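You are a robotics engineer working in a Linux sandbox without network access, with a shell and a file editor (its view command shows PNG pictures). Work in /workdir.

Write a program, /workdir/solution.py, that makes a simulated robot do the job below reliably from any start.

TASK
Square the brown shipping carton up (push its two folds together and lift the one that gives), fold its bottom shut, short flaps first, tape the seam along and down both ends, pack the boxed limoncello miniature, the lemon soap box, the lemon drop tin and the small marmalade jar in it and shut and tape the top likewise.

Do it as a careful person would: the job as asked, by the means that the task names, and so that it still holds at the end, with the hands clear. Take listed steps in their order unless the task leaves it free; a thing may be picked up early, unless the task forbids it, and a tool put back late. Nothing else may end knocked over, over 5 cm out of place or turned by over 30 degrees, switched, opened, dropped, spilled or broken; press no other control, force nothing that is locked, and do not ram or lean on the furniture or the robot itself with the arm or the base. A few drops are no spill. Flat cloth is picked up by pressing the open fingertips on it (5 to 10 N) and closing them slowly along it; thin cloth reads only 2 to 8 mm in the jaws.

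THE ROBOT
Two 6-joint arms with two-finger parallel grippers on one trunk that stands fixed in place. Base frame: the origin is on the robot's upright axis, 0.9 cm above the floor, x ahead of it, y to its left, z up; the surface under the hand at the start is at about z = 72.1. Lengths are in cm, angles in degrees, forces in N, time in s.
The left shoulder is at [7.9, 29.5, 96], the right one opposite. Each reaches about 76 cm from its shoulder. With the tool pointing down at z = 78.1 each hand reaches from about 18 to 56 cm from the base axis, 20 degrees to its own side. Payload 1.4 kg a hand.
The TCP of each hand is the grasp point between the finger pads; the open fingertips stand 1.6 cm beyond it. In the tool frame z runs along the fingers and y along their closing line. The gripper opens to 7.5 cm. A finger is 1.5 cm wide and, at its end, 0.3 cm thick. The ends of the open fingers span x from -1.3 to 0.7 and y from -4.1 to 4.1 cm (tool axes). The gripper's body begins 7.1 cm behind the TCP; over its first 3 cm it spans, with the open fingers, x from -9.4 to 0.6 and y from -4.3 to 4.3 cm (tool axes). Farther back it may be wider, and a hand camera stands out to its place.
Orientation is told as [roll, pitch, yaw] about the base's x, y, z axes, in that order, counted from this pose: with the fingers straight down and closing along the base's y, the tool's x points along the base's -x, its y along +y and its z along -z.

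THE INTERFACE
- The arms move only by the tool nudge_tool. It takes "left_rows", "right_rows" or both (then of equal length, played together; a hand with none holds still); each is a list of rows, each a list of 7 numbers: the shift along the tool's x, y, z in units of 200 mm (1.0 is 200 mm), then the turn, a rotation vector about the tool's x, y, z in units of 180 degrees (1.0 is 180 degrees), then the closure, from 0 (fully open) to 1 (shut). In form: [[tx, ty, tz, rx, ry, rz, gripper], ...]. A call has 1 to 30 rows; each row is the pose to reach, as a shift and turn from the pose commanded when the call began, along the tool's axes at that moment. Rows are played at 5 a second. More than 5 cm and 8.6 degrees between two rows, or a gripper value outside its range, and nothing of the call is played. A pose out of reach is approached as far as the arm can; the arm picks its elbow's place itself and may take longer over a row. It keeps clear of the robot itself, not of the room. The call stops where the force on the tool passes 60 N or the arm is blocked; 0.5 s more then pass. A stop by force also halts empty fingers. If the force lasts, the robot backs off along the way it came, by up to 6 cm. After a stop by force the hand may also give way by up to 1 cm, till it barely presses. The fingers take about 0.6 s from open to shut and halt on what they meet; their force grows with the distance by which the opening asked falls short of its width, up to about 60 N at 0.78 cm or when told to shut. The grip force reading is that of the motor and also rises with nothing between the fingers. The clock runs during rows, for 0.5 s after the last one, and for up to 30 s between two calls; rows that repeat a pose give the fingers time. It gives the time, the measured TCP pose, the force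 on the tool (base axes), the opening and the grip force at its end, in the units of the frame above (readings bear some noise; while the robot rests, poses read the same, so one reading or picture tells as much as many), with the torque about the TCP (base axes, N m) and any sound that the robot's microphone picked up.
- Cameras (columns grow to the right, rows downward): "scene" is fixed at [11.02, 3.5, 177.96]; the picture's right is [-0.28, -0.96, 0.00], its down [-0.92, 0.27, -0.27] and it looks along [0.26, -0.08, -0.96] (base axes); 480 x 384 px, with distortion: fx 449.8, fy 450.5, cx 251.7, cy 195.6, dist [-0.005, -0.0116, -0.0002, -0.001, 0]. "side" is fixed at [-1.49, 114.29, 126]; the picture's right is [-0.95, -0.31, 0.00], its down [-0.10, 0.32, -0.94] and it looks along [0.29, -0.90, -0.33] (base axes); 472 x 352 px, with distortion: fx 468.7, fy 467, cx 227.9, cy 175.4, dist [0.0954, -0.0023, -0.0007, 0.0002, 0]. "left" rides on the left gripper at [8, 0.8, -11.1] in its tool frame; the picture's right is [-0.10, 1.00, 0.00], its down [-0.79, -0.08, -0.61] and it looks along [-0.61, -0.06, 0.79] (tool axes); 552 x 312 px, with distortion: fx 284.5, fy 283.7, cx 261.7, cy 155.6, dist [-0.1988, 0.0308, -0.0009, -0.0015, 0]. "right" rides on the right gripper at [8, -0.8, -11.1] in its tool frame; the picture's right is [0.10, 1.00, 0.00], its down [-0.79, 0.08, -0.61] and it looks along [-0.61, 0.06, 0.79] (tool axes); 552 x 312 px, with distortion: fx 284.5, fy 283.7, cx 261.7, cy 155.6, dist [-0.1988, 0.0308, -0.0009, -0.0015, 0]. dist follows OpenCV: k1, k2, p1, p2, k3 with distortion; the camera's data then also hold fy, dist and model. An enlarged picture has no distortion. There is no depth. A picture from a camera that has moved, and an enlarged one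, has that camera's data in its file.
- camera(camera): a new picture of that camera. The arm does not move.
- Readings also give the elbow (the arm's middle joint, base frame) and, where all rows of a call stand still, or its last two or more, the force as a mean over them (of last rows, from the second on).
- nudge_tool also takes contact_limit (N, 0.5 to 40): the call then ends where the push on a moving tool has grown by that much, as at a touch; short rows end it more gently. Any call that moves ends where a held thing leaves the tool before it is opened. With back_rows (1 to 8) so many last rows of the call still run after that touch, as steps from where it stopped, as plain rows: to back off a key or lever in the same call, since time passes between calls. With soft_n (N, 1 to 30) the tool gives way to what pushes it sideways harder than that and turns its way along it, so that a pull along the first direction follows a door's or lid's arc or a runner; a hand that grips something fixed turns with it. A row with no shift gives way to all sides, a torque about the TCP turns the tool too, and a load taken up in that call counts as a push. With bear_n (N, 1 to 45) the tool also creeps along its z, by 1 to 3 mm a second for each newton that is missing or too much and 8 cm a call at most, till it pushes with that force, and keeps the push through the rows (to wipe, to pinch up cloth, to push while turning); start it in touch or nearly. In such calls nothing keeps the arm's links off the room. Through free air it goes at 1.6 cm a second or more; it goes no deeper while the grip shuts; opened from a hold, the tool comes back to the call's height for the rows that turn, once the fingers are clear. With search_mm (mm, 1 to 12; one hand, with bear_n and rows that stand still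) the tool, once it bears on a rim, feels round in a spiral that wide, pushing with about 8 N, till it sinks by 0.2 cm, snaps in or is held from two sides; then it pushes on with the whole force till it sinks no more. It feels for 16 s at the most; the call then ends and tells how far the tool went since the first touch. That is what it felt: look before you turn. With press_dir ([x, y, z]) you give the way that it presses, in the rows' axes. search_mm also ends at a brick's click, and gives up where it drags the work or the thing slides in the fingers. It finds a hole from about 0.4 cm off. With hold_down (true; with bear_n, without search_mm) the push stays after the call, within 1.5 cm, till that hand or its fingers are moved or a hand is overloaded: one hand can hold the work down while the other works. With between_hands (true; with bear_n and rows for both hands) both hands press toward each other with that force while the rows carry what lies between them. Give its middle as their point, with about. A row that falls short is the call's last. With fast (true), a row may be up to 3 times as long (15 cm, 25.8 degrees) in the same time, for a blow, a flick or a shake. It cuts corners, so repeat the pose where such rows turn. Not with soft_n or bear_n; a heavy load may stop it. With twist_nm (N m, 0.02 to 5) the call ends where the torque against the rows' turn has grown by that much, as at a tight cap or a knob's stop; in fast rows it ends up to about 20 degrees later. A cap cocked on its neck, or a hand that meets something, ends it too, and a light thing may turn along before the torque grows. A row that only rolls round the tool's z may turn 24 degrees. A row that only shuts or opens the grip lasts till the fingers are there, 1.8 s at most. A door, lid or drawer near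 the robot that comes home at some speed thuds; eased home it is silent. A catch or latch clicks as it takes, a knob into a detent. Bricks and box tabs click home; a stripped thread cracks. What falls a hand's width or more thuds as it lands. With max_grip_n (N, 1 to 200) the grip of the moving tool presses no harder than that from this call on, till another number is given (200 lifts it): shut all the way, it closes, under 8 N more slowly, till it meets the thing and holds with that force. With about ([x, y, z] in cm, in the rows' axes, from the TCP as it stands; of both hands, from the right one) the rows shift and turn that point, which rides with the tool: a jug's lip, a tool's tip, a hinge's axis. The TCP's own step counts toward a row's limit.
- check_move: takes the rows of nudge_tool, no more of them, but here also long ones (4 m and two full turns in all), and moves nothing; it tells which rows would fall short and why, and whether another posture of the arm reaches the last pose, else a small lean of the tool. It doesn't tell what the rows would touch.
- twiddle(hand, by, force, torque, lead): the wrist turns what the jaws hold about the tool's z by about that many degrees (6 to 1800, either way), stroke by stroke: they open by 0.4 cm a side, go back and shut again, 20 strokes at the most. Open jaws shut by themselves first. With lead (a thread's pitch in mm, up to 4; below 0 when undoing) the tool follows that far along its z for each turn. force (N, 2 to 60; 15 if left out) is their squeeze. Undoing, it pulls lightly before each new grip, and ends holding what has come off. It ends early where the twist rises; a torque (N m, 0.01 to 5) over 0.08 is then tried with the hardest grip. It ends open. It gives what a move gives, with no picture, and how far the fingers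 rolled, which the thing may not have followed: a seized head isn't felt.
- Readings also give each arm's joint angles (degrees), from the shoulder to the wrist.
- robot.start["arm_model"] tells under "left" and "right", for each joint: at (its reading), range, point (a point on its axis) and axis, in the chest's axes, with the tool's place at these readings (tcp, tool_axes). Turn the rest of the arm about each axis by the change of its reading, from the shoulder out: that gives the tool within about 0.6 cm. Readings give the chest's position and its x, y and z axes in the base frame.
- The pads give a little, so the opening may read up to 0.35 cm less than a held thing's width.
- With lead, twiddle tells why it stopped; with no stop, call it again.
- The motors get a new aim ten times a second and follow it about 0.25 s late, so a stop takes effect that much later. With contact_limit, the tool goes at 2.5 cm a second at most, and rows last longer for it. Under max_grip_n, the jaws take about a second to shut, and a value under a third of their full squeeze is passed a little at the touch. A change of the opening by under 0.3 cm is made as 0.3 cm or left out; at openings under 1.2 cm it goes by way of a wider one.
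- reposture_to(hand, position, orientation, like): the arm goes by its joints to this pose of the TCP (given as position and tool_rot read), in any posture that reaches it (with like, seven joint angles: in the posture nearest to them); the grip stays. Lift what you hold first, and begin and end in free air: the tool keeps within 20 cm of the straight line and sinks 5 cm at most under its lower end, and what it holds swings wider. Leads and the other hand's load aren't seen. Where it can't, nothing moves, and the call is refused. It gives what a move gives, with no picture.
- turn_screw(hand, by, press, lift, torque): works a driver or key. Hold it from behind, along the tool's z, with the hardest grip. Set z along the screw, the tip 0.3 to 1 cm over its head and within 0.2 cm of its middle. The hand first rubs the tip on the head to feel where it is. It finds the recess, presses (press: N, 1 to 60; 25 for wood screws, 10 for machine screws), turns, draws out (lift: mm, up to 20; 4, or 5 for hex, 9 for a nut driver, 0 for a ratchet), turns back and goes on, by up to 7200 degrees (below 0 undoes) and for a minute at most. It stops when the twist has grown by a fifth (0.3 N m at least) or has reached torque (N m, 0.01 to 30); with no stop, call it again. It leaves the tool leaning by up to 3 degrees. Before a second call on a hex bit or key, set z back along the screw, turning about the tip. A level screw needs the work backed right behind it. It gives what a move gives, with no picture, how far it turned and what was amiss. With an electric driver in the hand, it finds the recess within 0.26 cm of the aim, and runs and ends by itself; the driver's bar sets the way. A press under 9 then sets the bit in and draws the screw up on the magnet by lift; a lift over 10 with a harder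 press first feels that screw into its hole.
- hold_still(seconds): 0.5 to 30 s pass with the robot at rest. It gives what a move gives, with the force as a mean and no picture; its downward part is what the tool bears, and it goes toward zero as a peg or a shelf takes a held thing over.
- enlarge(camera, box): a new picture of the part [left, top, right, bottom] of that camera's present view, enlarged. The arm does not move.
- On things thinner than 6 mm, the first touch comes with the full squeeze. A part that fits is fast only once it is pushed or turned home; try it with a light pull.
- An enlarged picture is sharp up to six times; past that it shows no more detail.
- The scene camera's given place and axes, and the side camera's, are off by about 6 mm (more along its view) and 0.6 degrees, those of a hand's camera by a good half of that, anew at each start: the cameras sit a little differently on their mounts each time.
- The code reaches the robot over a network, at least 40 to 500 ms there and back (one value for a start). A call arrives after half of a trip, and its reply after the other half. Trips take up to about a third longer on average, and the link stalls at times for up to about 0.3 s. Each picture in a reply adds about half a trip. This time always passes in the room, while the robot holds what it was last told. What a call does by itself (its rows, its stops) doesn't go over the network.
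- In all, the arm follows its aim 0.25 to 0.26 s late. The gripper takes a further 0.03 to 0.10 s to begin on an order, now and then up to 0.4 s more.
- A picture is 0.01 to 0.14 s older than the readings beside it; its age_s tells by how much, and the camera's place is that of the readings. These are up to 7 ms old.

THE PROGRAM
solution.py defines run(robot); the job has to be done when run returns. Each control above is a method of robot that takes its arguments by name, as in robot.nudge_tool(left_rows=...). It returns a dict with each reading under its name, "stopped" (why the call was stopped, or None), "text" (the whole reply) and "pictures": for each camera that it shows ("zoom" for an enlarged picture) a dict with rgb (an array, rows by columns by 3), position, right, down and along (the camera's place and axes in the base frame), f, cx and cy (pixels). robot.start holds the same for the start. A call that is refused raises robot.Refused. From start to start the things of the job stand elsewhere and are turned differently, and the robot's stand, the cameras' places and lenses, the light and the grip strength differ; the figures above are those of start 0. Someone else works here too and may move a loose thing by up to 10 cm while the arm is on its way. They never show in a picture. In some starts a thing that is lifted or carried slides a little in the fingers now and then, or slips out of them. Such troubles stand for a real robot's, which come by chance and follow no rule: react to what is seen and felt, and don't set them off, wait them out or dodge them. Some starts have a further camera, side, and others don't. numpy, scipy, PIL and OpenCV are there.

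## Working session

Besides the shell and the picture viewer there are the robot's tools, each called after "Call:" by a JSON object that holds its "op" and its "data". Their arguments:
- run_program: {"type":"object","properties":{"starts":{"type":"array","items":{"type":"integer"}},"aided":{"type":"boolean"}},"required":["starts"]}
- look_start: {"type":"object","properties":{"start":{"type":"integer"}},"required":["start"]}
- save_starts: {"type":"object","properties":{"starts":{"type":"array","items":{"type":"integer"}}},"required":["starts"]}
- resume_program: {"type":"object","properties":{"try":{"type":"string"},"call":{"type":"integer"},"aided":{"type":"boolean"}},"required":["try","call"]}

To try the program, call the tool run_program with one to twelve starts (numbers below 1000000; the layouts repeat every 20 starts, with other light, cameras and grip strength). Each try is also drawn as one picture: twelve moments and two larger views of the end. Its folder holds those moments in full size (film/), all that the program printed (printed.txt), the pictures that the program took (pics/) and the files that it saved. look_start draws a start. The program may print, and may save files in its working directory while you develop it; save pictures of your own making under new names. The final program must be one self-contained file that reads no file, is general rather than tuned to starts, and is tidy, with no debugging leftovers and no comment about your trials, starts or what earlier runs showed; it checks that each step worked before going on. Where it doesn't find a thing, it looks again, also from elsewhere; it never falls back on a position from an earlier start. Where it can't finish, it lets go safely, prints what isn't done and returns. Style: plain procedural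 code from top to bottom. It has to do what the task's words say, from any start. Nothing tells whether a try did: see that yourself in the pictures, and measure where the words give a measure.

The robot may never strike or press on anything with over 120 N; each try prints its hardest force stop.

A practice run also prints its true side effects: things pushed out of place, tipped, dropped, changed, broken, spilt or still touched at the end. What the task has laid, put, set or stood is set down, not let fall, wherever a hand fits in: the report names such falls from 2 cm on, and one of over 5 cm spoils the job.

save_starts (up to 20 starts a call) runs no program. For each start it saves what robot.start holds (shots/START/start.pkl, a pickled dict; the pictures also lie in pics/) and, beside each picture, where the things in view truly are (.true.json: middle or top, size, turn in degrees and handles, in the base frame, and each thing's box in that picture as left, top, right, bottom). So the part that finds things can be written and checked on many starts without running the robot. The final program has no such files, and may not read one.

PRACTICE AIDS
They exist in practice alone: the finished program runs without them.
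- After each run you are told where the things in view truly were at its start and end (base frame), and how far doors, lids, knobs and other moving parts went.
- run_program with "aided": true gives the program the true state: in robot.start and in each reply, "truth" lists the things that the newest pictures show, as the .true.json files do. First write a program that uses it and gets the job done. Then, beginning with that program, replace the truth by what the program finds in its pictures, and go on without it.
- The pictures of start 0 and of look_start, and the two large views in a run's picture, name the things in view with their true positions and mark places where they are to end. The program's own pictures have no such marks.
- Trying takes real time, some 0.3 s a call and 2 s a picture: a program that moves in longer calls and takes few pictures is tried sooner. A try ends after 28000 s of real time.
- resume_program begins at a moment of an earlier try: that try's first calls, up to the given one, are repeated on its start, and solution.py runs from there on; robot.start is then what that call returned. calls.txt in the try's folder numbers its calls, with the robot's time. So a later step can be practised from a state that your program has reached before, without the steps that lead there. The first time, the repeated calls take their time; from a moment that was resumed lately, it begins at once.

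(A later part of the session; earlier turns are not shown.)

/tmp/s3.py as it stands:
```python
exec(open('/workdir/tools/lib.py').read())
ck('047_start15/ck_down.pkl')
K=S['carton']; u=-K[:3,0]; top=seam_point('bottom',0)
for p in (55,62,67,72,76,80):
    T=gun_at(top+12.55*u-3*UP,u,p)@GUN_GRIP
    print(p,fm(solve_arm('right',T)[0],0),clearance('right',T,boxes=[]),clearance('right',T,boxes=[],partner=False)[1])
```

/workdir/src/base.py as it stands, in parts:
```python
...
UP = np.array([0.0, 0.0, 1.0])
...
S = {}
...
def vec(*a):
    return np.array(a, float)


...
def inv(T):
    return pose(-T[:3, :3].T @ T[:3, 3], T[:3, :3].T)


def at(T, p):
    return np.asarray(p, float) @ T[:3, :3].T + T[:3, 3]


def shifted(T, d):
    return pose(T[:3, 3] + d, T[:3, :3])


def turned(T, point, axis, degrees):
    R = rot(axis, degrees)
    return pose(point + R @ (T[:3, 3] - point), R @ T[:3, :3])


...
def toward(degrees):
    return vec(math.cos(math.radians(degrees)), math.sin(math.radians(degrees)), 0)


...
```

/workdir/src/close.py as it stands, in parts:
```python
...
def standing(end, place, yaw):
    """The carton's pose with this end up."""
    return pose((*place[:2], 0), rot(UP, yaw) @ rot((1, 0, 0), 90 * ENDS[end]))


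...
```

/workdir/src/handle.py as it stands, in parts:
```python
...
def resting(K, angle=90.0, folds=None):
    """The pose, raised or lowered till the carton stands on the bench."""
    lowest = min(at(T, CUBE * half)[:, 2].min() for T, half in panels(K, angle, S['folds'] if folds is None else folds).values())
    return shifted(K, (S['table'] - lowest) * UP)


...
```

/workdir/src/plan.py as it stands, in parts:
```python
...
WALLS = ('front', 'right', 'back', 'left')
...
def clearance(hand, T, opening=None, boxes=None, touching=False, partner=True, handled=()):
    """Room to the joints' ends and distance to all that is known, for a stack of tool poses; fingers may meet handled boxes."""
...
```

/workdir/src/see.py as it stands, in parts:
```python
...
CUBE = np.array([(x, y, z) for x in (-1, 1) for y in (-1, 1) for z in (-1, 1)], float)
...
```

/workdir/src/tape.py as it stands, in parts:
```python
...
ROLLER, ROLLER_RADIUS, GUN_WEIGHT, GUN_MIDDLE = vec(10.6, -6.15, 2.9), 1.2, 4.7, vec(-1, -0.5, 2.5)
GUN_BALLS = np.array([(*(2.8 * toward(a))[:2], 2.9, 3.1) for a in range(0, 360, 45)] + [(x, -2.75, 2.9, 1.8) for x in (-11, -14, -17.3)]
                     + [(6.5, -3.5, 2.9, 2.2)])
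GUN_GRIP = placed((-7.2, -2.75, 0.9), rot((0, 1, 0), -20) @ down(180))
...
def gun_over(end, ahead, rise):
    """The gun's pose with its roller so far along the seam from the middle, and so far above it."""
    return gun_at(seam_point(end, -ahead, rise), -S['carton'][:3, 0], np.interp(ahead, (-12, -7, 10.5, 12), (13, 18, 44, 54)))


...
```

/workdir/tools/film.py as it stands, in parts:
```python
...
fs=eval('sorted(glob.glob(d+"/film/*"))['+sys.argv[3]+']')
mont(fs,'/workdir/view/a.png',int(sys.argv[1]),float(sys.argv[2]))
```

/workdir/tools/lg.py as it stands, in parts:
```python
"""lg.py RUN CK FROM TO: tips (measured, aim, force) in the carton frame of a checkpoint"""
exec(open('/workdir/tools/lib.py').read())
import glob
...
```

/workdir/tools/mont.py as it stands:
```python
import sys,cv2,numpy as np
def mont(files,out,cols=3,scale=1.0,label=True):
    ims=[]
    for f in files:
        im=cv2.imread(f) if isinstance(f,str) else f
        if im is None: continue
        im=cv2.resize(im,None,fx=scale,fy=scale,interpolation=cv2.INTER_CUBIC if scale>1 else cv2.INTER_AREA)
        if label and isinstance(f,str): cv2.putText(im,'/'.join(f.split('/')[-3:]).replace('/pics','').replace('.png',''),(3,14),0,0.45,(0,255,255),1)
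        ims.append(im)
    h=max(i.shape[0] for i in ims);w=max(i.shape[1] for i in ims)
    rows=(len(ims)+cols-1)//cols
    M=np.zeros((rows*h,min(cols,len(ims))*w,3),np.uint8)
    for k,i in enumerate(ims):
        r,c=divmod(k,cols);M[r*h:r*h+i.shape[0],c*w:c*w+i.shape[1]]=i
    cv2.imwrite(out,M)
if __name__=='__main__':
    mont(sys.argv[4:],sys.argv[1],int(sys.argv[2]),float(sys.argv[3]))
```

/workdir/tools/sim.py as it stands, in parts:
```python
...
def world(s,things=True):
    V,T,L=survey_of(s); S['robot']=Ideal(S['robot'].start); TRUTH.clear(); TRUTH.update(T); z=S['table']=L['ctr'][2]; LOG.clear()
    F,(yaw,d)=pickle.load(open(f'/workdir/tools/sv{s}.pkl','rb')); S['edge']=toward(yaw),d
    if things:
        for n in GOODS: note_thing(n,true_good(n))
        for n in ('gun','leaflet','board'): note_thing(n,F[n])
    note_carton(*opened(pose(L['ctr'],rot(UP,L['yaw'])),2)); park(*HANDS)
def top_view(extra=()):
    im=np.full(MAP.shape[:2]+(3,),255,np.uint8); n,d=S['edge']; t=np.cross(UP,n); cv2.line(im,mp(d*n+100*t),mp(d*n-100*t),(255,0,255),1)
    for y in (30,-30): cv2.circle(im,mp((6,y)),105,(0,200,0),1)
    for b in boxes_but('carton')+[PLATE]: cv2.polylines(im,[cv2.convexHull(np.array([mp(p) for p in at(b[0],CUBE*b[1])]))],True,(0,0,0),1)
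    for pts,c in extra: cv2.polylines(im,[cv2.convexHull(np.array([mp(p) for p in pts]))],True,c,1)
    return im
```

```bash
cd /workdir && cat src/dev.py tools/lib.py tools/sim.py; cat exp/s2.py exp/s3.py; for f in q1 q2 q3 t4 h4 f4; do echo "--- $f"; cat exp/$f.py; done
```

```text
# ---------------------------------------------------------------- development aids
import pickle, time, os
np.set_printoptions(precision=2, suppress=True, linewidth=200)
TRUTH = {}


class Spy:
    def __init__(self, robot):
        self.r = robot; self.start = robot.start; self.Refused = robot.Refused; self.n = 0; self.log = []
        self.keep(robot.start)
    def keep(self, reply):
        for t in reply.get('truth') or []:
            TRUTH[t['name'].replace('brown shipping ', '')] = dict(t, call=self.n)
    def __getattr__(self, name):
        def call(**k):
            self.n += 1
            reply = getattr(self.r, name)(**k)
            self.keep(reply)
            if 'left_position' in reply and 'aim' in S:
                self.log.append((self.n, {k: v for k, v in reply.items() if k not in ('pictures', 'text')}, dict(S['aim'])))
                if len(self.log) % 5 == 0 or 'out of reach' in reply['text']: pickle.dump(self.log, open('log.pkl', 'wb'))
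            if name in ('nudge_tool', 'hold_still', 'reposture_to'):
                extra = [l for l in reply['text'].split('\n') if not l.startswith(('stops so far', 'clock', 'left_', 'right_', 'chest', 'left joints', 'right joints', 'heard: rip'))]
                if extra: print('   [%d]' % self.n, ' | '.join(extra))
            return reply
        return call


def show(tag, *hands):
    for h in hands or HANDS:
        M, A = measured(h), S['aim'][h]
        print('[%d] %s %s' % (S['robot'].n, tag, h[0]), fm(M[:3, 3]), 'err', fm(M[:3, 3] - A[:3, 3]), 'rot', fm(rotvec(M[:3, :3] @ A[:3, :3].T), 0), 'F', fm(force(h), 0), 'gap', gap(h))


def raw_project(c, P):
    d = np.asarray(P, float) - c['position']
    z = d @ c['along']
    return vec(c['cx'] + c['f'] * (d @ c['right']) / z, c['cy'] + c['f'] * (d @ c['down']) / z), z


def peek(cam, centre, radius):
    c = S['cams'][cam]
    (u, v), z = raw_project(c, centre)
    h, w = c['shape']
    a = min(c['f'] * radius / z, w / 2); b = a * h / w
    u = np.clip(u, a, w - a); v = np.clip(v, b, h - b)
    return S['robot'].enlarge(camera=cam, box=[int(u - a), int(v - b), int(u + a), int(v + b)])['pictures']['zoom']


def tstate(tag='', gun=False):
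    n = S['robot'].n
    out = []
    for k, t in TRUTH.items():
        if t['call'] != n: continue
        if k == 'carton' or (gun and k == 'blue tape gun'): out.append('%s %s yaw %g tilt %s' % (k, fm(t['centre']), t.get('yaw'), t.get('tilt')))
        elif 'now' in t and abs(t['now']) > 1.0 and k not in ('carton back wall',): out.append('%s=%g' % (''.join(w[0] if i else w[:2] for i, w in enumerate(k.split()[1:3])), t['now']))
    print('[%d] %s truth:' % (n, tag), '; '.join(out))


def checkpoint(name):
    note(S['robot'].hold_still(seconds=0.5))
    pickle.dump(({k: v for k, v in S.items() if k not in ('robot', 'whole')}, TRUTH, S['robot'].n), open('ck_%s.pkl' % name, 'wb'))
    print('CHECKPOINT', name, 'call', S['robot'].n, 'clock', S['reading']['clock'])


def dev_begin(robot, state=None):
    spy = Spy(robot)
    if state and robot.start['clock'] > 0:
        import base64, zlib
        s, t, n = pickle.loads(zlib.decompress(base64.b64decode(state)))
        S.clear(); S.update(s); TRUTH.update(t); spy.n = n; S['robot'] = spy
        note(robot.start)
    else:
        begin(spy)
        S['cams'] = {k: dict({a: b for a, b in p.items() if a != 'rgb'}, shape=p['rgb'].shape[:2]) for k, p in robot.start['pictures'].items()}
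    return spy


def carton0():
    t = TRUTH['carton']
    return pose([t['centre'][0], t['centre'][1], t['foot_top_z'][0]], rot(UP, t['yaw']))


def tip(p, R, off=(0, 0, 1.6)):
    return pose(np.asarray(p, float) - R @ np.asarray(off, float), R)


def chk(hand, Ts):
    r = [solve_arm(hand, T) for T in (Ts if isinstance(Ts, list) else [Ts])]
    k = int(np.argmin([a[1] for a in r]))
    if r[k][1] < 3: print('!! reach', hand, k, r[k][0], round(r[k][1], 1))
    return Ts


def fm(v, n=1):
    return '(' + ' '.join('%.*f' % (n, a) for a in np.ravel(v)) + ')'


def lean(d, t):
    return unit(d) * math.sin(math.radians(t)) - UP * math.cos(math.radians(t))





def gun0():
    t = TRUTH['blue tape gun']
    return pose([t['centre'][0], t['centre'][1], t['foot_top_z'][0]], rot(UP, t['yaw'])) @ pose((3.8, 0.93, 0))


def true_carton(tag=None):
    """(K, angle, folds) from the newest truth."""
    if not TRUTH: return
    n = max(t['call'] for k, t in TRUTH.items() if k.startswith('carton ') and 'now' in t)
    seen = {k: t for k, t in TRUTH.items() if t['call'] == n and k.startswith('carton') and 'centre' in t and 'leaflet' not in k}
    folds = {tuple(k.split()[1:3]): t['now'] for k, t in TRUTH.items() if k.endswith('flap')}
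    key = lambda k: 'front' if k == 'carton' else k.split()[1] if k.endswith('wall') else tuple(k.split()[1:3])
    def res(x):
        P = panels(pose(x[:3], from_rotvec(x[3:6])), x[6], folds); r = []
        for k, t in seen.items():
            r += list(P[key(k)][0][:3, 3] - t['centre'])
            if k.endswith('flap'): r += list(8 * (P[key(k)][0][:3, 0] * ENDS[key(k)[1]] - t['axis']))
            if k.endswith('wall'): r += [x[6] - (180 - t['now'] if 'back' in k else t['now'])]
        return np.array(r)
    c = np.mean([t['centre'] for t in seen.values()], 0); best = None
    for R in Rotation.create_group('O'):
        s = optimize.least_squares(res, np.r_[c, np.degrees(R.as_rotvec()), 60], max_nfev=40)
        if best is None or s.cost < best.cost: best = s
        if best.cost < 0.3: break
    x = best.x; K = pose(x[:3], from_rotvec(x[3:6]))
    if 'carton' not in S: S['things']['carton'] = list(panels(K, x[6], folds).values())
    if tag is not None:
        print('[%d] %s carton' % (S['robot'].n, tag), fm(x[:3]), 'e az %.0f z %.2f' % (heading(K[:3, 0]), K[2, 0]), 'fz %.2f nz %.2f' % (K[2, 1], K[2, 2]), 'ang %.1f' % x[6], 'cost %.2f' % best.cost if best.cost > .3 else '',
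              ' '.join('%s%s=%.0f' % (key(k)[0][0], key(k)[1][0], t['now']) for k, t in seen.items() if k.endswith('flap') and abs(t['now']) > 1))
    return K, x[6], folds


def shot(centre=None, radius=24, cam='side'):
    if centre is None: centre = np.mean([b[0][:3, 3] for b in S['things']['carton']], 0)
    if TRUTH: peek(cam if cam in S['cams'] else 'scene', centre, radius)


def true_things():
    S['table'] = TRUTH['carton']['foot_top_z'][0] if 'carton' in TRUTH else TRUTH['carton left wall']['centre'][2] - 0.8
    for k, t in TRUTH.items():
        if 'size' in t and 'centre' in t and k != 'carton': S['things'][k] = [(pose(t['centre'], rot(UP, t['yaw'])), np.array(t['size']) / 2)]
    S['verbose'] = True


def dbg(tag, hand, spot=TIP, C=np.eye(4), end='\n'):
    print(tag, hand[0], fm(at(inv(C) @ measured(hand), spot), 2 if tag else 1) + fm(force(hand), 0), end=end)


def dbg_choice(hand, path, settings):
    if S.get('verbose', 0) > 2:
        room, free = clearance(hand, path, **settings)
        print('   choose', hand[0], 'free %.1f@%d room %.0f' % (free.min(), free.argmin(), room.min()), 'z', fm(path[-1, :3, 2], 2), 'q', fm(solve_arm(hand, path[-1])[0], 0))


def fl():
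    return ' '.join('%s%s=%.0f' % (k.split()[1][0], k.split()[2][0], t['now']) for k, t in sorted(TRUTH.items()) if k.endswith('flap') and abs(t['now']) > 2 and t['call'] >= S['robot'].n - 1)


def inspect(hand, target, normal, far=(18, 30)):
    q = np.random.default_rng(0).uniform((-60, -30, 25, -80, 10, -110), (85, 90, 160, 80, 170, 110), (400000, 6))
    T = tool_pose(hand, q)
    sight = target - T[:, :3, 3] - T[:, :3, :3] @ vec(8, 0, -11.1)
    d = np.linalg.norm(sight, axis=1)
    good = ((T[:, :3, :3] @ unit((-0.42, 0, 0.9)) * sight).sum(1) > 0.985 * d) & (d > far[0]) & (d < far[1])
    T, m = T[good], -(sight @ normal / d)[good]
    m[clearance(hand, T)[1] < 3.5] = -9
    travel(hand, T[np.argmax(m)], 7.5); look(hand)


def limit(hand, T, opening, boxes):
    _, m, r = arm_balls(hand, T, opening)
    d = {k: box_distance(m, b) - r for k, b in boxes.items()}
    return ' '.join('%s:%d=%.1f' % (k if isinstance(k, str) else k[0] + k[1][0].upper(), d[k].argmin() - PALM, d[k].min()) for k in sorted(d, key=lambda k: d[k].min())[:3])


TRUE_NAME = {'limoncello': 'boxed limoncello miniature', 'soap box': 'lemon soap box', 'tin': 'lemon drop tin', 'jar': 'small marmalade jar'}


def true_good(name, say=False):
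    t = TRUTH[TRUE_NAME[name]]
    G = pose(vec(*t['centre'][:2], t['foot_top_z'][0]) + S.get('bias', 0), rot(UP, t['yaw']))
    if say: print('   true', name, fm(G[:3, 3]), 'in carton', fm(at(inv(S['carton']), G[:3, 3])), 'tilt', t['tilt'], 'age', S['robot'].n - t['call'])
    return G
import sys,os
sys.path.insert(0,'/workdir/tools')
from mont import mont
for _p in os.environ.get('PARTS','base plan see spot find survey square handle tape close pack dev').split(): exec(compile(open(f'/workdir/src/{_p}.py').read(),_p,'exec'))
def draw(view,boxes,camera=None,im=None,col=None):
    im=view['rgb'][:,:,::-1].astype(np.uint8).copy() if im is None else im
    camera=view['pose'] if camera is None else camera
    w,l,n,c=edge_marks(view,camera,boxes)
    if len(w):
        for p,k in zip(project(view,mark_places(boxes,w,l),camera)[0],np.abs(c).argmax(1)): cv2.circle(im,tuple((p*8).round().astype(int)),6,col or [(0,0,255),(0,255,0),(255,0,0)][k],-1,cv2.LINE_AA,3)
    cv2.drawContours(im,cv2.findContours(view['hidden'],cv2.RETR_LIST,cv2.CHAIN_APPROX_NONE)[0],-1,(255,255,0),1)
    return im
class Rb:
    def __init__(s,st): s.start=st
def load(s):
    st=pickle.load(open(f'/workdir/shots/{s}/start.pkl','rb')); begin(Rb(st)); S['table']=72.7; return st
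def ck(f,s=15):
    load(s); S.update(pickle.load(open('/workdir/runs/'+f,'rb'))[0])
def refresh(v):
    v['rgb']=v['rgb'].astype(np.float32); soft=np.log(cv2.GaussianBlur(v['rgb'],(0,0),0.6)+8)
    v['warmth'],v['light']=soft[...,0]-soft[...,2],soft[...,:2].mean(-1)
    if v['owner']=='scene': paint(v['hidden'], v, at(PLATE[0], CUBE * (PLATE[1] + 0.5)))
    return v
def survey_of(s):
    load(s); V,T,K,z=pickle.load(open(f'/workdir/runs/0{68 if s<12 else 69}_start{s}/survey.pkl','rb'))
    for v in V.values(): refresh(v)
    L=pickle.load(open('/workdir/tools/lay.pkl','rb'))[s]
    return V,{**L['T'],**T},L
def mapim(a):
    a=np.asarray(a)
    if a.dtype==bool: a=a*255
    a=np.clip(a,0,255).astype(np.uint8)
    a=np.dstack([a]*3) if a.ndim==2 else a[:,:,::-1]
    return a[::-1,::-1].copy()
def mp(p): return (int(MAP.shape[1]-1-(p[1]-MAP[0,0,1])/MAP_CELL),int(MAP.shape[0]-1-(p[0]-MAP[0,0,0])/MAP_CELL))
"""stand-in world for planning tests: exec after lib.py"""
import inspect as _i
LOG=[]
def _who():
    f=sys._getframe(2)
    while f.f_code.co_name in('choose','choose_pair','best_hand','<dictcomp>','<listcomp>'): f=f.f_back
    return f.f_code.co_name
def dbg_choice(hand,path,settings):
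    room,free=clearance(hand,path,**settings); LOG.append((_who(),hand,free.min(),room.min()))
class Ideal:
    def __init__(s,st): s.start=st; s.n=0
    def __getattr__(s,n):
        def c(**k):
            s.n+=1; r=dict(s.start); r['text']='clock'; r['heard']='rip snap'
            for h in HANDS:
                T=S['sent'][h]; r[h+'_position']=list(T[:3,3]); r[h+'_tool_rot']=list(Rotation.from_matrix(T[:3,:3]@FINGERS_DOWN).as_euler('xyz',degrees=True)); r[h+'_finger_gap']=S['gap'][h]
            return r
        return c
def nothing(*a,**k): return ''
shot=true_carton=checkpoint=fl=dbg=look=nothing
def see_carton(*a,**k): return S['carton']
def see_flat_carton(*a,**k): park(*HANDS)
def seek(name,*a,**k): return S['poses'][name]
def world(s,things=True):
    V,T,L=survey_of(s); S['robot']=Ideal(S['robot'].start); TRUTH.clear(); TRUTH.update(T); z=S['table']=L['ctr'][2]; LOG.clear()
    F,(yaw,d)=pickle.load(open(f'/workdir/tools/sv{s}.pkl','rb')); S['edge']=toward(yaw),d
    if things:
        for n in GOODS: note_thing(n,true_good(n))
        for n in ('gun','leaflet','board'): note_thing(n,F[n])
    note_carton(*opened(pose(L['ctr'],rot(UP,L['yaw'])),2)); park(*HANDS)
def top_view(extra=()):
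    im=np.full(MAP.shape[:2]+(3,),255,np.uint8); n,d=S['edge']; t=np.cross(UP,n); cv2.line(im,mp(d*n+100*t),mp(d*n-100*t),(255,0,255),1)
    for y in (30,-30): cv2.circle(im,mp((6,y)),105,(0,200,0),1)
    for b in boxes_but('carton')+[PLATE]: cv2.polylines(im,[cv2.convexHull(np.array([mp(p) for p in at(b[0],CUBE*b[1])]))],True,(0,0,0),1)
    for pts,c in extra: cv2.polylines(im,[cv2.convexHull(np.array([mp(p) for p in pts]))],True,c,1)
    return im
#use base plan see spot find survey square handle tape close pack dev
def run(robot):
    robot=dev_begin(robot); S['verbose']=2
    park(*HANDS); S['whole']=look()
    see_flat_carton(on_bench((40,-20)),40,1); survey(); checkpoint('survey')
    place_flat_carton(4); true_carton('slid')
    calibrate(); survey(); place_flat_carton(1); true_carton('placed'); checkpoint('placed')
    push_folds(); true_carton('pushed'); checkpoint('open')
    overbend(); true_carton('square'); checkpoint('square')
#use base plan see spot find survey square handle tape close pack dev
def run(robot):
    robot=dev_begin(robot,STATE); S['verbose']=2
    square_up(); true_carton('square'); checkpoint('square')
--- q1
#use base plan see spot find survey square handle tape close pack dev
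def faces(way, a):
    return np.array([rot((1,0,0),spin) @ rot((0,-way,0),a) @ down(yaw+d) for spin in range(-20,46,5) for yaw in (90,-90) for d in (-10,0,10)])
def trial(C, lo, ro, rz=0):
    along=C[:3,0]; Rs={}
    for hand,R,p in (('left',faces(1,lo),(-11.8,-1,0)),('right',faces(-1,ro),(27,-1,0.3))):
        k,m=choose(hand, C @ placed([p], R), -2*np.abs(R[:,2,0]-0.35), 2, opening=0.1, boxes=boxes_but('carton'), touching=True, partner=False)
        Rs[hand]=R[k]
        if m<0.5: print('no pose',hand,lo,ro); return
    print('TRIAL',lo,ro,rz,'up',fm(Rs['left'][2],2),fm(Rs['right'][2],2),end=': ')
    stop = C @ placed((-11.7, -1, 0), Rs['left']); push=Rs['right']
    travel('left', eased('left', shifted(stop, 4 * UP - 1.5*along)), 0.1)
    move(speed=5, left=[shifted(stop, UP - 1.5*along), shifted(stop,-1.5*along), pressing('left', stop, (-3 * UP, TIP))])
    travel('right', eased('right',C @ placed((28, -1, 4), push)), 0.1)
    move(speed=3, right=list(C @ placed([(28, -1, rz), (24, -1, rz)], push)))
    for F in (9,12,15,18,21,24):
        move(speed=4, wait=2, left=pressing('left', stop, (F * along - 6 * UP, TIP)),
             right=pressing('right', C @ placed((25.7,-1,rz+0.8*(F>9)), push), (-F * along, TIP)))
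        a=true_carton()[1]
        print('%.0f/%.0f z%.1f %.1f:%.1f'%(force('left')@-along,force('right')@along,at(inv(C)@measured('left'),TIP)[2],at(inv(C)@measured('right'),TIP)[2],a),end=' | ')
        if a>4: break
    print()
    move(speed=6, right=list(C @ placed([(27,-1,0.5),(28,-1,2)], push)),left=[stop,shifted(stop,UP-along)])
    move(speed=8, left=eased('left', shifted(stop, 7 * UP - 2 * along)))
def run(robot):
    robot=dev_begin(robot,STATE); S['verbose']=1
    for v in ((5,5),(15,5),(15,15),(25,5),(25,15),(25,25,0.6)):
        K,a,_=true_carton(); note_carton(K,a)
        try: trial(bench_frame(),*v)
        except Failed as e: print('failed',e); break
--- q2
#use base plan see spot find survey square handle tape close pack dev
def scan(lk,rk,lefts,rights,forces):
    K,a,_=true_carton(); note_carton(K,a); C=bench_frame(); along=C[:3,0]; Rs={}
    for hand,way,k,p in (('left',1,lk,(-11.8,-1,0)),('right',-1,rk,(27,-1,0.3))):
        R=np.array([rot((1,0,0),spin) @ down(yaw) for spin in range(-20,46,5) for yaw in ((90,-90) if k=='side' else [90+90*way+d for d in (-45,-30,0,30,45)])])
        i,m=choose(hand, C @ placed([p], R), -2*np.abs(R[:,2,0]+0.3), 2, opening=0.1, boxes=boxes_but('carton'), touching=True, partner=False); Rs[hand]=R[i]
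        print(hand,k,'%.1f'%m,fm(R[i][0],2),fm(R[i][2],2))
    stop, start = C @ placed((-11.7, -1, 0), Rs['left']), C @ placed((27.8, -1, 0), Rs['right'])
    travel('left', eased('left', shifted(stop, 4 * UP - 1.5 * along)), 0.1)
    move(speed=5, left=[shifted(stop, UP - 1.5 * along), shifted(stop, -1.5 * along), pressing('left', stop, (-3 * UP, TIP))])
    travel('right', eased('right', shifted(start, 4 * UP)), 0.1)
    move(speed=3, right=[start, shifted(start, -4 * along)])
    def sq(F,z,l,r):
        move(speed=5,turn_speed=15,wait=2,left=pressing('left',rocked(stop,C,-l),(F*along-7*UP,TIP)),right=pressing('right',rocked(C@placed((25,-1,z),Rs['right']),C,r),(-F*along,TIP)))
        return true_carton()[1]
    sq(8,0,lefts[0],rights[0])
    for F in forces:
        for r in rights:
            out=[]
            for l in lefts:
                a=sq(F,1.3,l,r); out.append('%.1f'%a); f=(-force('left')@along,force('right')@along)
                if a>2.15: sq(7,0,l,r); sq(7,0,l,r)
            print(F,'right',r,out,fm(f,0),'z %.1f'%at(inv(C)@measured('right'),TIP)[2])
            if f[1]<4: break
        if f[1]<4: break
    sq(3,0,lefts[0],rights[0]); move(speed=5,left=[stop,shifted(stop,4*UP-along)],right=[start,shifted(start,4*UP)])
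def run(robot):
    robot=dev_begin(robot,STATE); S['verbose']=1
    scan('side','side',(8,11,14,17,20),(-3,2,6,10),(14,17))
    scan('side','smooth',(11,14,17),(-8,-4,0,4),(14,17))
--- q3
#use base plan see spot find survey square handle tape close pack dev
def run(robot):
    robot=dev_begin(robot); S['verbose']=1; park(*HANDS); look(); true_things()
    K,a,_=true_carton(); note_carton(K,a); C=bench_frame(); along=C[:3,0]; Rs={}
    for hand,way,p in (('left',1,(-11.8,-1,0)),('right',-1,(27,-1,0.3))):
        R=np.array([rot((1,0,0),spin) @ down(yaw) for spin in range(-20,56,5) for yaw in (90,-90)])
        i,m=choose(hand, C @ placed([p], R), -2*np.abs(R[:,2,0]+0.3), 3, opening=0.1, boxes=[], touching=True, partner=False); Rs[hand]=R[i]
    stop, start = C @ placed((-11.7, -1, -0.3), Rs['left']), C @ placed((28.5, -1, -0.3), Rs['right'])
    travel('left', eased('left', shifted(stop, 4 * UP - 2.5 * along)), 0.1)
    move(speed=5, left=[shifted(stop, UP - 2.5 * along), pressing('left',shifted(stop, -2.5 * along),(-4*UP,TIP)), pressing('left', stop, (-4 * UP, TIP))])
    travel('right', eased('right', shifted(start, 4 * UP)), 0.1)
    move(speed=3, wait=2, right=pressing('right',start,(-6*UP,TIP))); z=at(inv(C)@measured('right'),TIP)[2]
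    move(speed=3, right=C@placed([(28.5,-1,z)],Rs['right'])[0]); move(speed=3, wait=2,right=C@placed((22,-1,z),Rs['right']))
    L,Rr=[at(inv(C)@measured(h),TIP) for h in HANDS]; print(fm(L),fm(Rr),z); stop=C@placed(L,Rs['left'])
    def sq(F,z,l,r):
        move(speed=5,turn_speed=10,wait=2,left=pressing('left',rocked(stop,C,-l),(F*along-7*UP,TIP)),right=pressing('right',rocked(C@placed(Rr+(-0.7,0,z),Rs['right']),C,r),(-F*along,TIP)))
        return true_carton()[1]
    sq(8,0,15,6)
    for F in (11,13,15,17,19,21,23):
        for l,r in ((15,6),(11,10),(19,10),(19,2),(11,2),(15,6)):
            a=sq(F,1.3,l,r)
            if a>3: break
        print(F,l,r,fm((-force('left')@along,force('right')@along),0),'%.1f'%a,end=' | ')
        if a>3: break
    if a>3:
        for F in (F,F-3,F-6,F-9,F-12): print('z3',F,'%.1f'%sq(F,4,15,6),fm((-force('left')@along,force('right')@along),0),end=' | ')
--- t4
#use base plan see find square handle tape dev
def run(robot):
    robot=dev_begin(robot,STATE); S['whole']=look(); H=GUN_GRIP
    K=S['carton']; u=-K[:3,0]; top=seam_point('bottom',0); v=np.cross(UP,u)
    def Gp(s,z,th): return gun_at(top+u*s+UP*z-0.7*v,u,th)
    def A(s,z,th,F=vec(0,0,0)): return bearing(Gp(s,z,th),F)
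    def rep(t):
        G=measured('right')@inv(H); d=at(G,ROLLER)-top
        print(t,'roller',fm([d@u,d@v,d[2]]),'pitch %.0f'%math.degrees(math.atan2(-G[:3,0]@u,-G[2,0])),'F',fm([force('right')@a for a in (u,v,UP)],0))
    move(left=pressing('left',measured('left'),(-28*UP,TIP)),speed=4,wait=2); dbg('hold','left',TIP,K)
    for p,F in ((55,4),(55,7),(65,4),(65,7)):
        move(right=A(12.55,-5,p,-F*u),speed=4,wait=1)
        move(right=A(12.55,-1.5,p,-F*u),speed=1.5,wait=3); rep((p,F))
        move(right=A(12.55,-5,p,-F*u),speed=1.5,wait=1)
    shot(top+12*u-3*UP,10); shot(top+12*u-3*UP,10,cam='scene'); true_carton('')
--- h4
#use base plan see find square handle tape close dev
def run(robot):
    robot=dev_begin(robot,STATE); S['whole']=look(); end='bottom'
    print(tape_seam('bottom')); park('left'); lay_gun(); park('right'); K=see_carton(); shot(radius=16); true_carton('taped')
    top=seam_point('bottom',0); e=K[:3,0]; inspect('right',top+11*e-3*UP,e); park('right'); checkpoint('taped')
    L=resting(turned(K,K[:3,3],K[:3,0],-90)); L=shifted(L,-3*L[:3,1])
    ok=lay_carton(L); true_carton('laid'); checkpoint('laid')
    if ok:
        print(carry_carton([standing('top',(46,-14),-46)],[('back' if L[2,2]>0 else 'front','top')])); true_carton('flipped'); shot(); checkpoint('flipped')
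--- f4
#use base plan see find square handle tape close dev
def where():
    shot(); t=[t for k,t in TRUTH.items() if k in ('carton back wall',)][0]; return vec(*t['centre'])
def run(robot):
    robot=dev_begin(robot,STATE); S['whole']=look(); S['verbose']=False
    turns=slanted(range(0,360,10),range(0,71,5),range(0,360,10)); sg=1
    for opening,n in ((0.1,(0,0,1)),(0.1,(-0.4,0,0.9)),(0.1,(0.5,0,0.85)),(0.1,(0.85,0,0.5)),(0.1,(0,0.35,0.94)),(0.1,(0,-0.7,0.7)),(0.1,(-0.3,0.6,0.7)),(4,(0,0,1)),(4,(0.5,0,0.85))):
        R=turns[-turns[:,2,:]@unit(n)>0.993]
        P=placed([seam_point('bottom',0,z)+4.5*S['carton'][:3,2]*(opening<1) for z in (3,0)],R)
        hand,k=best_hand(P,opening=opening,touching=True); T=P[k][1]
        travel(hand,P[k][0],opening); move(speed=4,wait=1,**{hand:[T,pressing(hand,T,(-8*UP,TIP))]}); a=where(); ta=at(measured(hand),TIP)
        d=S['carton'][:3,2]*sg; sg=-sg
        move(speed=2,wait=1,**{hand:pressing(hand,shifted(T,2.5*d),(-8*UP,TIP))}); b=where(); tb=at(measured(hand),TIP)
        print(opening,hand,fm(-T[2,:3],2),'tip %.1f carton %.1f'%((tb-ta)@d,(b-a)@d),fm(force(hand)@S['carton'][:3,:3],0))
        move(speed=6,**{hand:[shifted(T,2.5*d),P[k][0]]}); note_carton(shifted(S['carton'],(b-a)*vec(1,1,0)),S['angle'])
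```

View /workdir/start0/pics/000_scene.png

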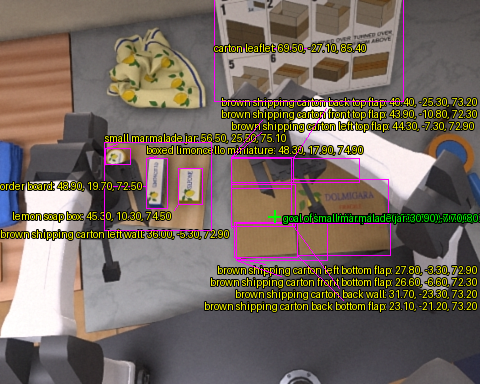

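```bash
cd /workdir && cat > /tmp/tv.py <<'E'
exec(open('/workdir/tools/lib.py').read()); exec(open('/workdir/tools/sim.py').read())
ims=[]
for s in range(20):
    world(s); K=resting(standing('bottom',(45,-14),-47))
    im=top_view([(at(K,CUBE*vec(11,5,7.5)),(0,0,255))])[40:,20:290]
    cv2.putText(im,str(s),(5,15),0,0.5,(0,0,0)); ims.append(im)
cv2.imwrite('/workdir/view/a.png',np.vstack([np.hstack(ims[i:i+5]) for i in range(0,20,5)]))
E
python3 /tmp/tv.py
```

```text
(no output)
```

View /workdir/view/a.png

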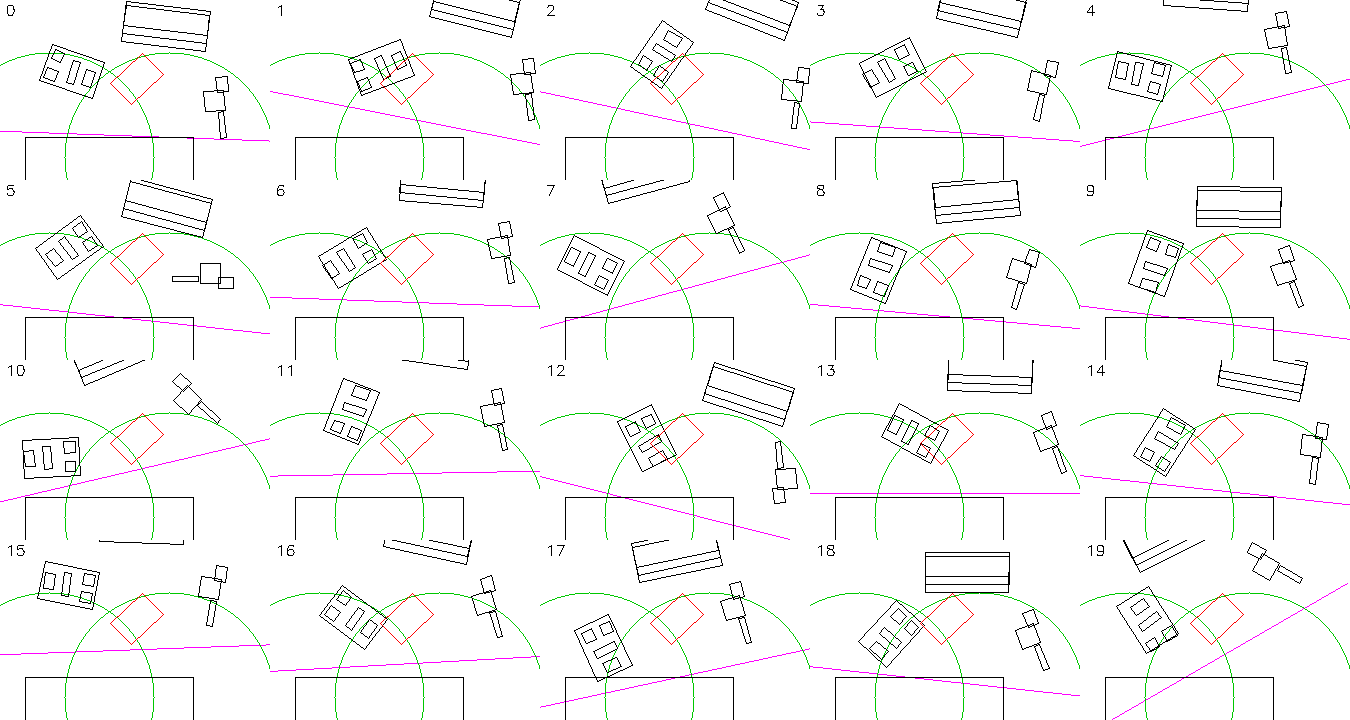

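```bash
cd /workdir && cat > /tmp/tp.py <<'E'
exec(open('/workdir/tools/lib.py').read()); exec(open('/workdir/tools/sim.py').read())
world(15,False); S['things']={}
S['held']['right'] = np.column_stack([at(inv(GUN_GRIP), GUN_BALLS[:, :3]), GUN_BALLS[:, 3]])
wall=12.4
for end,folds in (('bottom',{}),('top',{(w,'bottom'):90 for w in WALLS})):
  S['folds']=folds
  for phi in (0,22):
    print(end,'phi',phi,'offsets',list(range(-100,-49,5)))
    for r in range(26,56,4):
        row=[]
        for off in range(-100,-49,5):
            S['carton']=resting(standing(end,vec(6,-30,0)+r*toward(phi),phi+off)); way=-S['carton'][:3,0]
            Gs=[gun_over(end,*p) for p in ((-wall-3,-4),(-wall,-5.8),(-wall,1.2),(-7,1.2),(0,1.2),(7,1.2),(wall,1.2),(wall,-5.8))]
            cut=turned(Gs[-1],at(Gs[-1],ROLLER),np.cross(way,UP),26); Gs+=[cut,shifted(cut,4*way)]
            room,free=clearance('right',np.array(Gs)@GUN_GRIP,2.6,boxes=[],partner=False)
            row.append('%3.0f@%d/%4.1f'%(room.min(),room.argmin(),free.min()))
        print(r,' '.join(row))
E
python3 /tmp/tp.py
```

```text
bottom phi 0 offsets [-100, -95, -90, -85, -80, -75, -70, -65, -60, -55, -50]
26  10@6/ 2.5  10@6/ 4.2  10@6/ 4.8  11@6/ 4.7  11@6/ 4.2  12@6/ 2.4  12@6/ 0.6  12@6/-1.2  12@6/-3.1  11@6/-3.9  10@6/-4.3
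30  11@6/ 5.6  12@6/ 7.1  13@6/ 8.0  14@6/ 7.8  15@6/ 6.6  17@6/ 4.9  18@6/ 3.2  18@6/ 1.7  19@6/ 0.6  19@7/-1.2  15@7/-2.8
34  14@6/ 9.2  15@6/10.6  17@6/11.0  19@6/ 9.8  21@6/ 8.8  22@6/ 8.0  24@6/ 6.7  26@6/ 5.4  21@7/ 3.7  16@7/ 2.0  11@7/ 0.1
38  16@6/13.0  19@6/14.3  21@6/14.0  23@6/12.5  26@6/11.3  28@6/10.2  31@6/ 9.3  29@7/ 8.6  23@7/ 7.2  17@7/ 5.3  11@7/ 3.9
42  19@6/13.1  22@6/13.8  24@6/14.3  27@6/14.4  30@6/14.3  33@6/13.1  37@6/12.0  33@7/11.0  26@7/10.3  19@7/ 9.1  13@7/ 7.9
46  22@6/12.3  25@6/13.1  28@6/13.8  31@6/14.4  34@6/14.4  38@6/14.4  42@6/14.4  38@7/14.1  30@7/13.2  23@7/12.5  17@7/11.8
50   9@6/11.1  27@6/12.3  31@6/13.1  34@6/13.8  38@6/14.4  42@6/14.4  46@6/14.4  44@7/14.4  36@2/14.2  27@2/13.7  19@2/13.1
54  -7@6/ 8.7  10@6/11.1  28@6/12.3  37@6/13.1  42@6/13.8  41@2/14.4  33@2/14.1  26@2/13.6  18@2/13.0   9@2/12.2   0@2/10.6
bottom phi 22 offsets [-100, -95, -90, -85, -80, -75, -70, -65, -60, -55, -50]
26  10@6/ 3.6  10@6/ 4.0  10@6/ 3.7  11@6/ 3.7  11@6/ 2.9  12@6/ 1.9  12@6/ 1.1  12@6/ 0.5  12@6/-1.3  11@6/-3.1  10@6/-4.6
30  11@6/ 7.0  12@6/ 6.9  13@6/ 6.5  14@6/ 6.4  15@6/ 6.2  17@6/ 5.2  18@6/ 3.9  18@6/ 2.1  19@6/ 0.3  19@7/-1.3  15@7/-2.0
34  14@6/ 7.5  15@6/ 7.1  17@6/ 7.0  19@6/ 7.0  21@6/ 7.0  22@6/ 7.0  24@6/ 6.5  26@6/ 4.9  21@7/ 3.5  16@7/ 2.3  11@7/ 0.4
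38  16@6/ 9.1  19@6/ 8.3  21@6/ 7.8  23@6/ 7.4  26@6/ 7.2  28@6/ 7.0  31@6/ 7.0  29@7/ 7.0  23@7/ 7.0  17@7/ 5.3  11@7/ 3.4
42  19@6/11.5  22@6/10.4  24@6/ 9.6  27@6/ 8.9  30@6/ 8.4  33@6/ 8.0  37@6/ 7.7  33@7/ 7.6  26@7/ 7.5  19@7/ 7.4  13@7/ 6.9
46  22@6/12.3  25@6/13.1  28@6/12.1  31@6/11.2  34@6/10.5  38@6/ 9.9  42@6/ 9.5  38@7/ 9.2  30@7/ 9.0  23@7/ 9.0  17@7/ 9.0
50   9@6/11.1  27@6/12.3  31@6/13.1  34@6/13.8  38@6/13.1  42@6/12.5  46@6/12.0  44@7/11.6  36@2/11.4  27@2/11.0  19@2/10.5
54  -7@6/ 8.7  10@6/11.1  28@6/12.3  37@6/13.1  42@6/13.8  41@2/14.4  33@2/14.1  26@2/13.6  18@2/13.0   9@2/12.2   0@2/10.6
top phi 0 offsets [-100, -95, -90, -85, -80, -75, -70, -65, -60, -55, -50]
26   9@1/ 1.5  10@7/ 1.5  10@7/ 0.2  11@7/-0.4  11@7/-0.4  12@7/-0.4  12@7/-0.8  12@8/-1.7   9@8/-3.1   7@8/-3.9   6@8/-4.3
30  11@7/ 3.9  12@7/ 4.5  13@7/ 3.2  14@7/ 1.7  15@7/ 0.4  17@7/-0.3  15@8/-0.4  11@8/-0.4   8@8/-0.4   5@8/-1.2   4@7/-2.8
34  14@7/ 6.6  15@7/ 7.0  17@7/ 6.9  19@7/ 5.2  21@7/ 3.6  22@7/ 2.2  18@8/ 1.1  14@8/ 0.3  10@8/-0.2   7@8/-0.4   1@7/-0.4
38  16@7/ 7.0  19@7/ 7.0  21@7/ 7.0  23@7/ 7.0  26@7/ 7.0  28@7/ 5.8  23@8/ 4.5  18@8/ 3.3  14@8/ 2.4   9@7/ 1.6   2@7/ 1.0
42  19@7/ 7.0  22@7/ 7.0  24@7/ 7.0  27@7/ 7.0  30@7/ 7.0  33@7/ 7.0  29@8/ 7.0  24@8/ 7.0  20@8/ 6.0  13@7/ 5.1   5@7/ 4.4
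46  22@7/ 7.0  25@7/ 7.0  28@7/ 7.0  31@7/ 7.0  34@7/ 7.0  38@7/ 7.0  34@7/ 7.0  29@7/ 7.0  24@7/ 7.0  18@7/ 6.9  10@7/ 6.5
50  22@6/ 7.0  28@7/ 7.0  31@7/ 7.0  34@7/ 7.0  38@7/ 7.0  41@7/ 7.0  36@7/ 7.0  30@7/ 7.0  25@7/ 7.0  21@7/ 7.0  17@7/ 6.9
54   5@6/ 7.0  23@6/ 7.0  34@7/ 7.0  37@7/ 7.0  42@7/ 7.0  44@7/ 7.0  38@7/ 7.0  33@7/ 7.0  28@7/ 7.0  24@7/ 7.0  18@0/ 7.0
top phi 22 offsets [-100, -95, -90, -85, -80, -75, -70, -65, -60, -55, -50]
26   9@1/-0.4  10@7/-0.4  10@7/-0.4  11@7/-0.4  11@7/-0.7  12@7/-1.9  12@7/-3.2  12@8/-4.4   9@8/-4.5   7@8/-4.7   6@8/-5.0
30  11@7/-0.4  12@7/-0.4  13@7/-0.4  14@7/-0.4  15@7/-0.4  17@7/-0.4  15@8/-0.4  11@8/-1.0   8@8/-1.9   5@8/-2.7   4@7/-3.6
34  14@7/ 1.0  15@7/ 0.1  17@7/-0.4  19@7/-0.4  21@7/-0.4  22@7/-0.4  18@8/-0.4  14@8/-0.4  10@8/-0.4   7@8/-0.4   1@7/-0.4
38  16@7/ 4.1  19@7/ 2.8  21@7/ 1.6  23@7/ 0.7  26@7/ 0.1  28@7/-0.2  23@8/-0.4  18@8/-0.4  14@8/-0.4   9@7/-0.4   2@7/-0.4
42  19@7/ 7.0  22@7/ 6.2  24@7/ 4.9  27@7/ 3.8  30@7/ 2.8  33@7/ 2.1  29@8/ 1.5  24@8/ 1.2  20@8/ 0.9  13@7/ 0.9   5@7/ 0.9
46  22@7/ 7.0  25@7/ 7.0  28@7/ 7.0  31@7/ 7.0  34@7/ 6.2  38@7/ 5.4  34@7/ 4.8  29@7/ 4.3  24@7/ 3.6  18@7/ 2.9  10@7/ 2.3
50  22@6/ 7.0  28@7/ 7.0  31@7/ 7.0  34@7/ 7.0  38@7/ 7.0  41@7/ 7.0  36@7/ 6.4  30@7/ 6.1  25@7/ 5.9  21@7/ 5.8  17@7/ 5.1
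54   5@6/ 7.0  23@6/ 7.0  34@7/ 7.0  37@7/ 7.0  42@7/ 7.0  44@7/ 7.0  38@7/ 7.0  33@7/ 7.0  28@7/ 6.9  24@7/ 6.7  18@0/ 6.5
```

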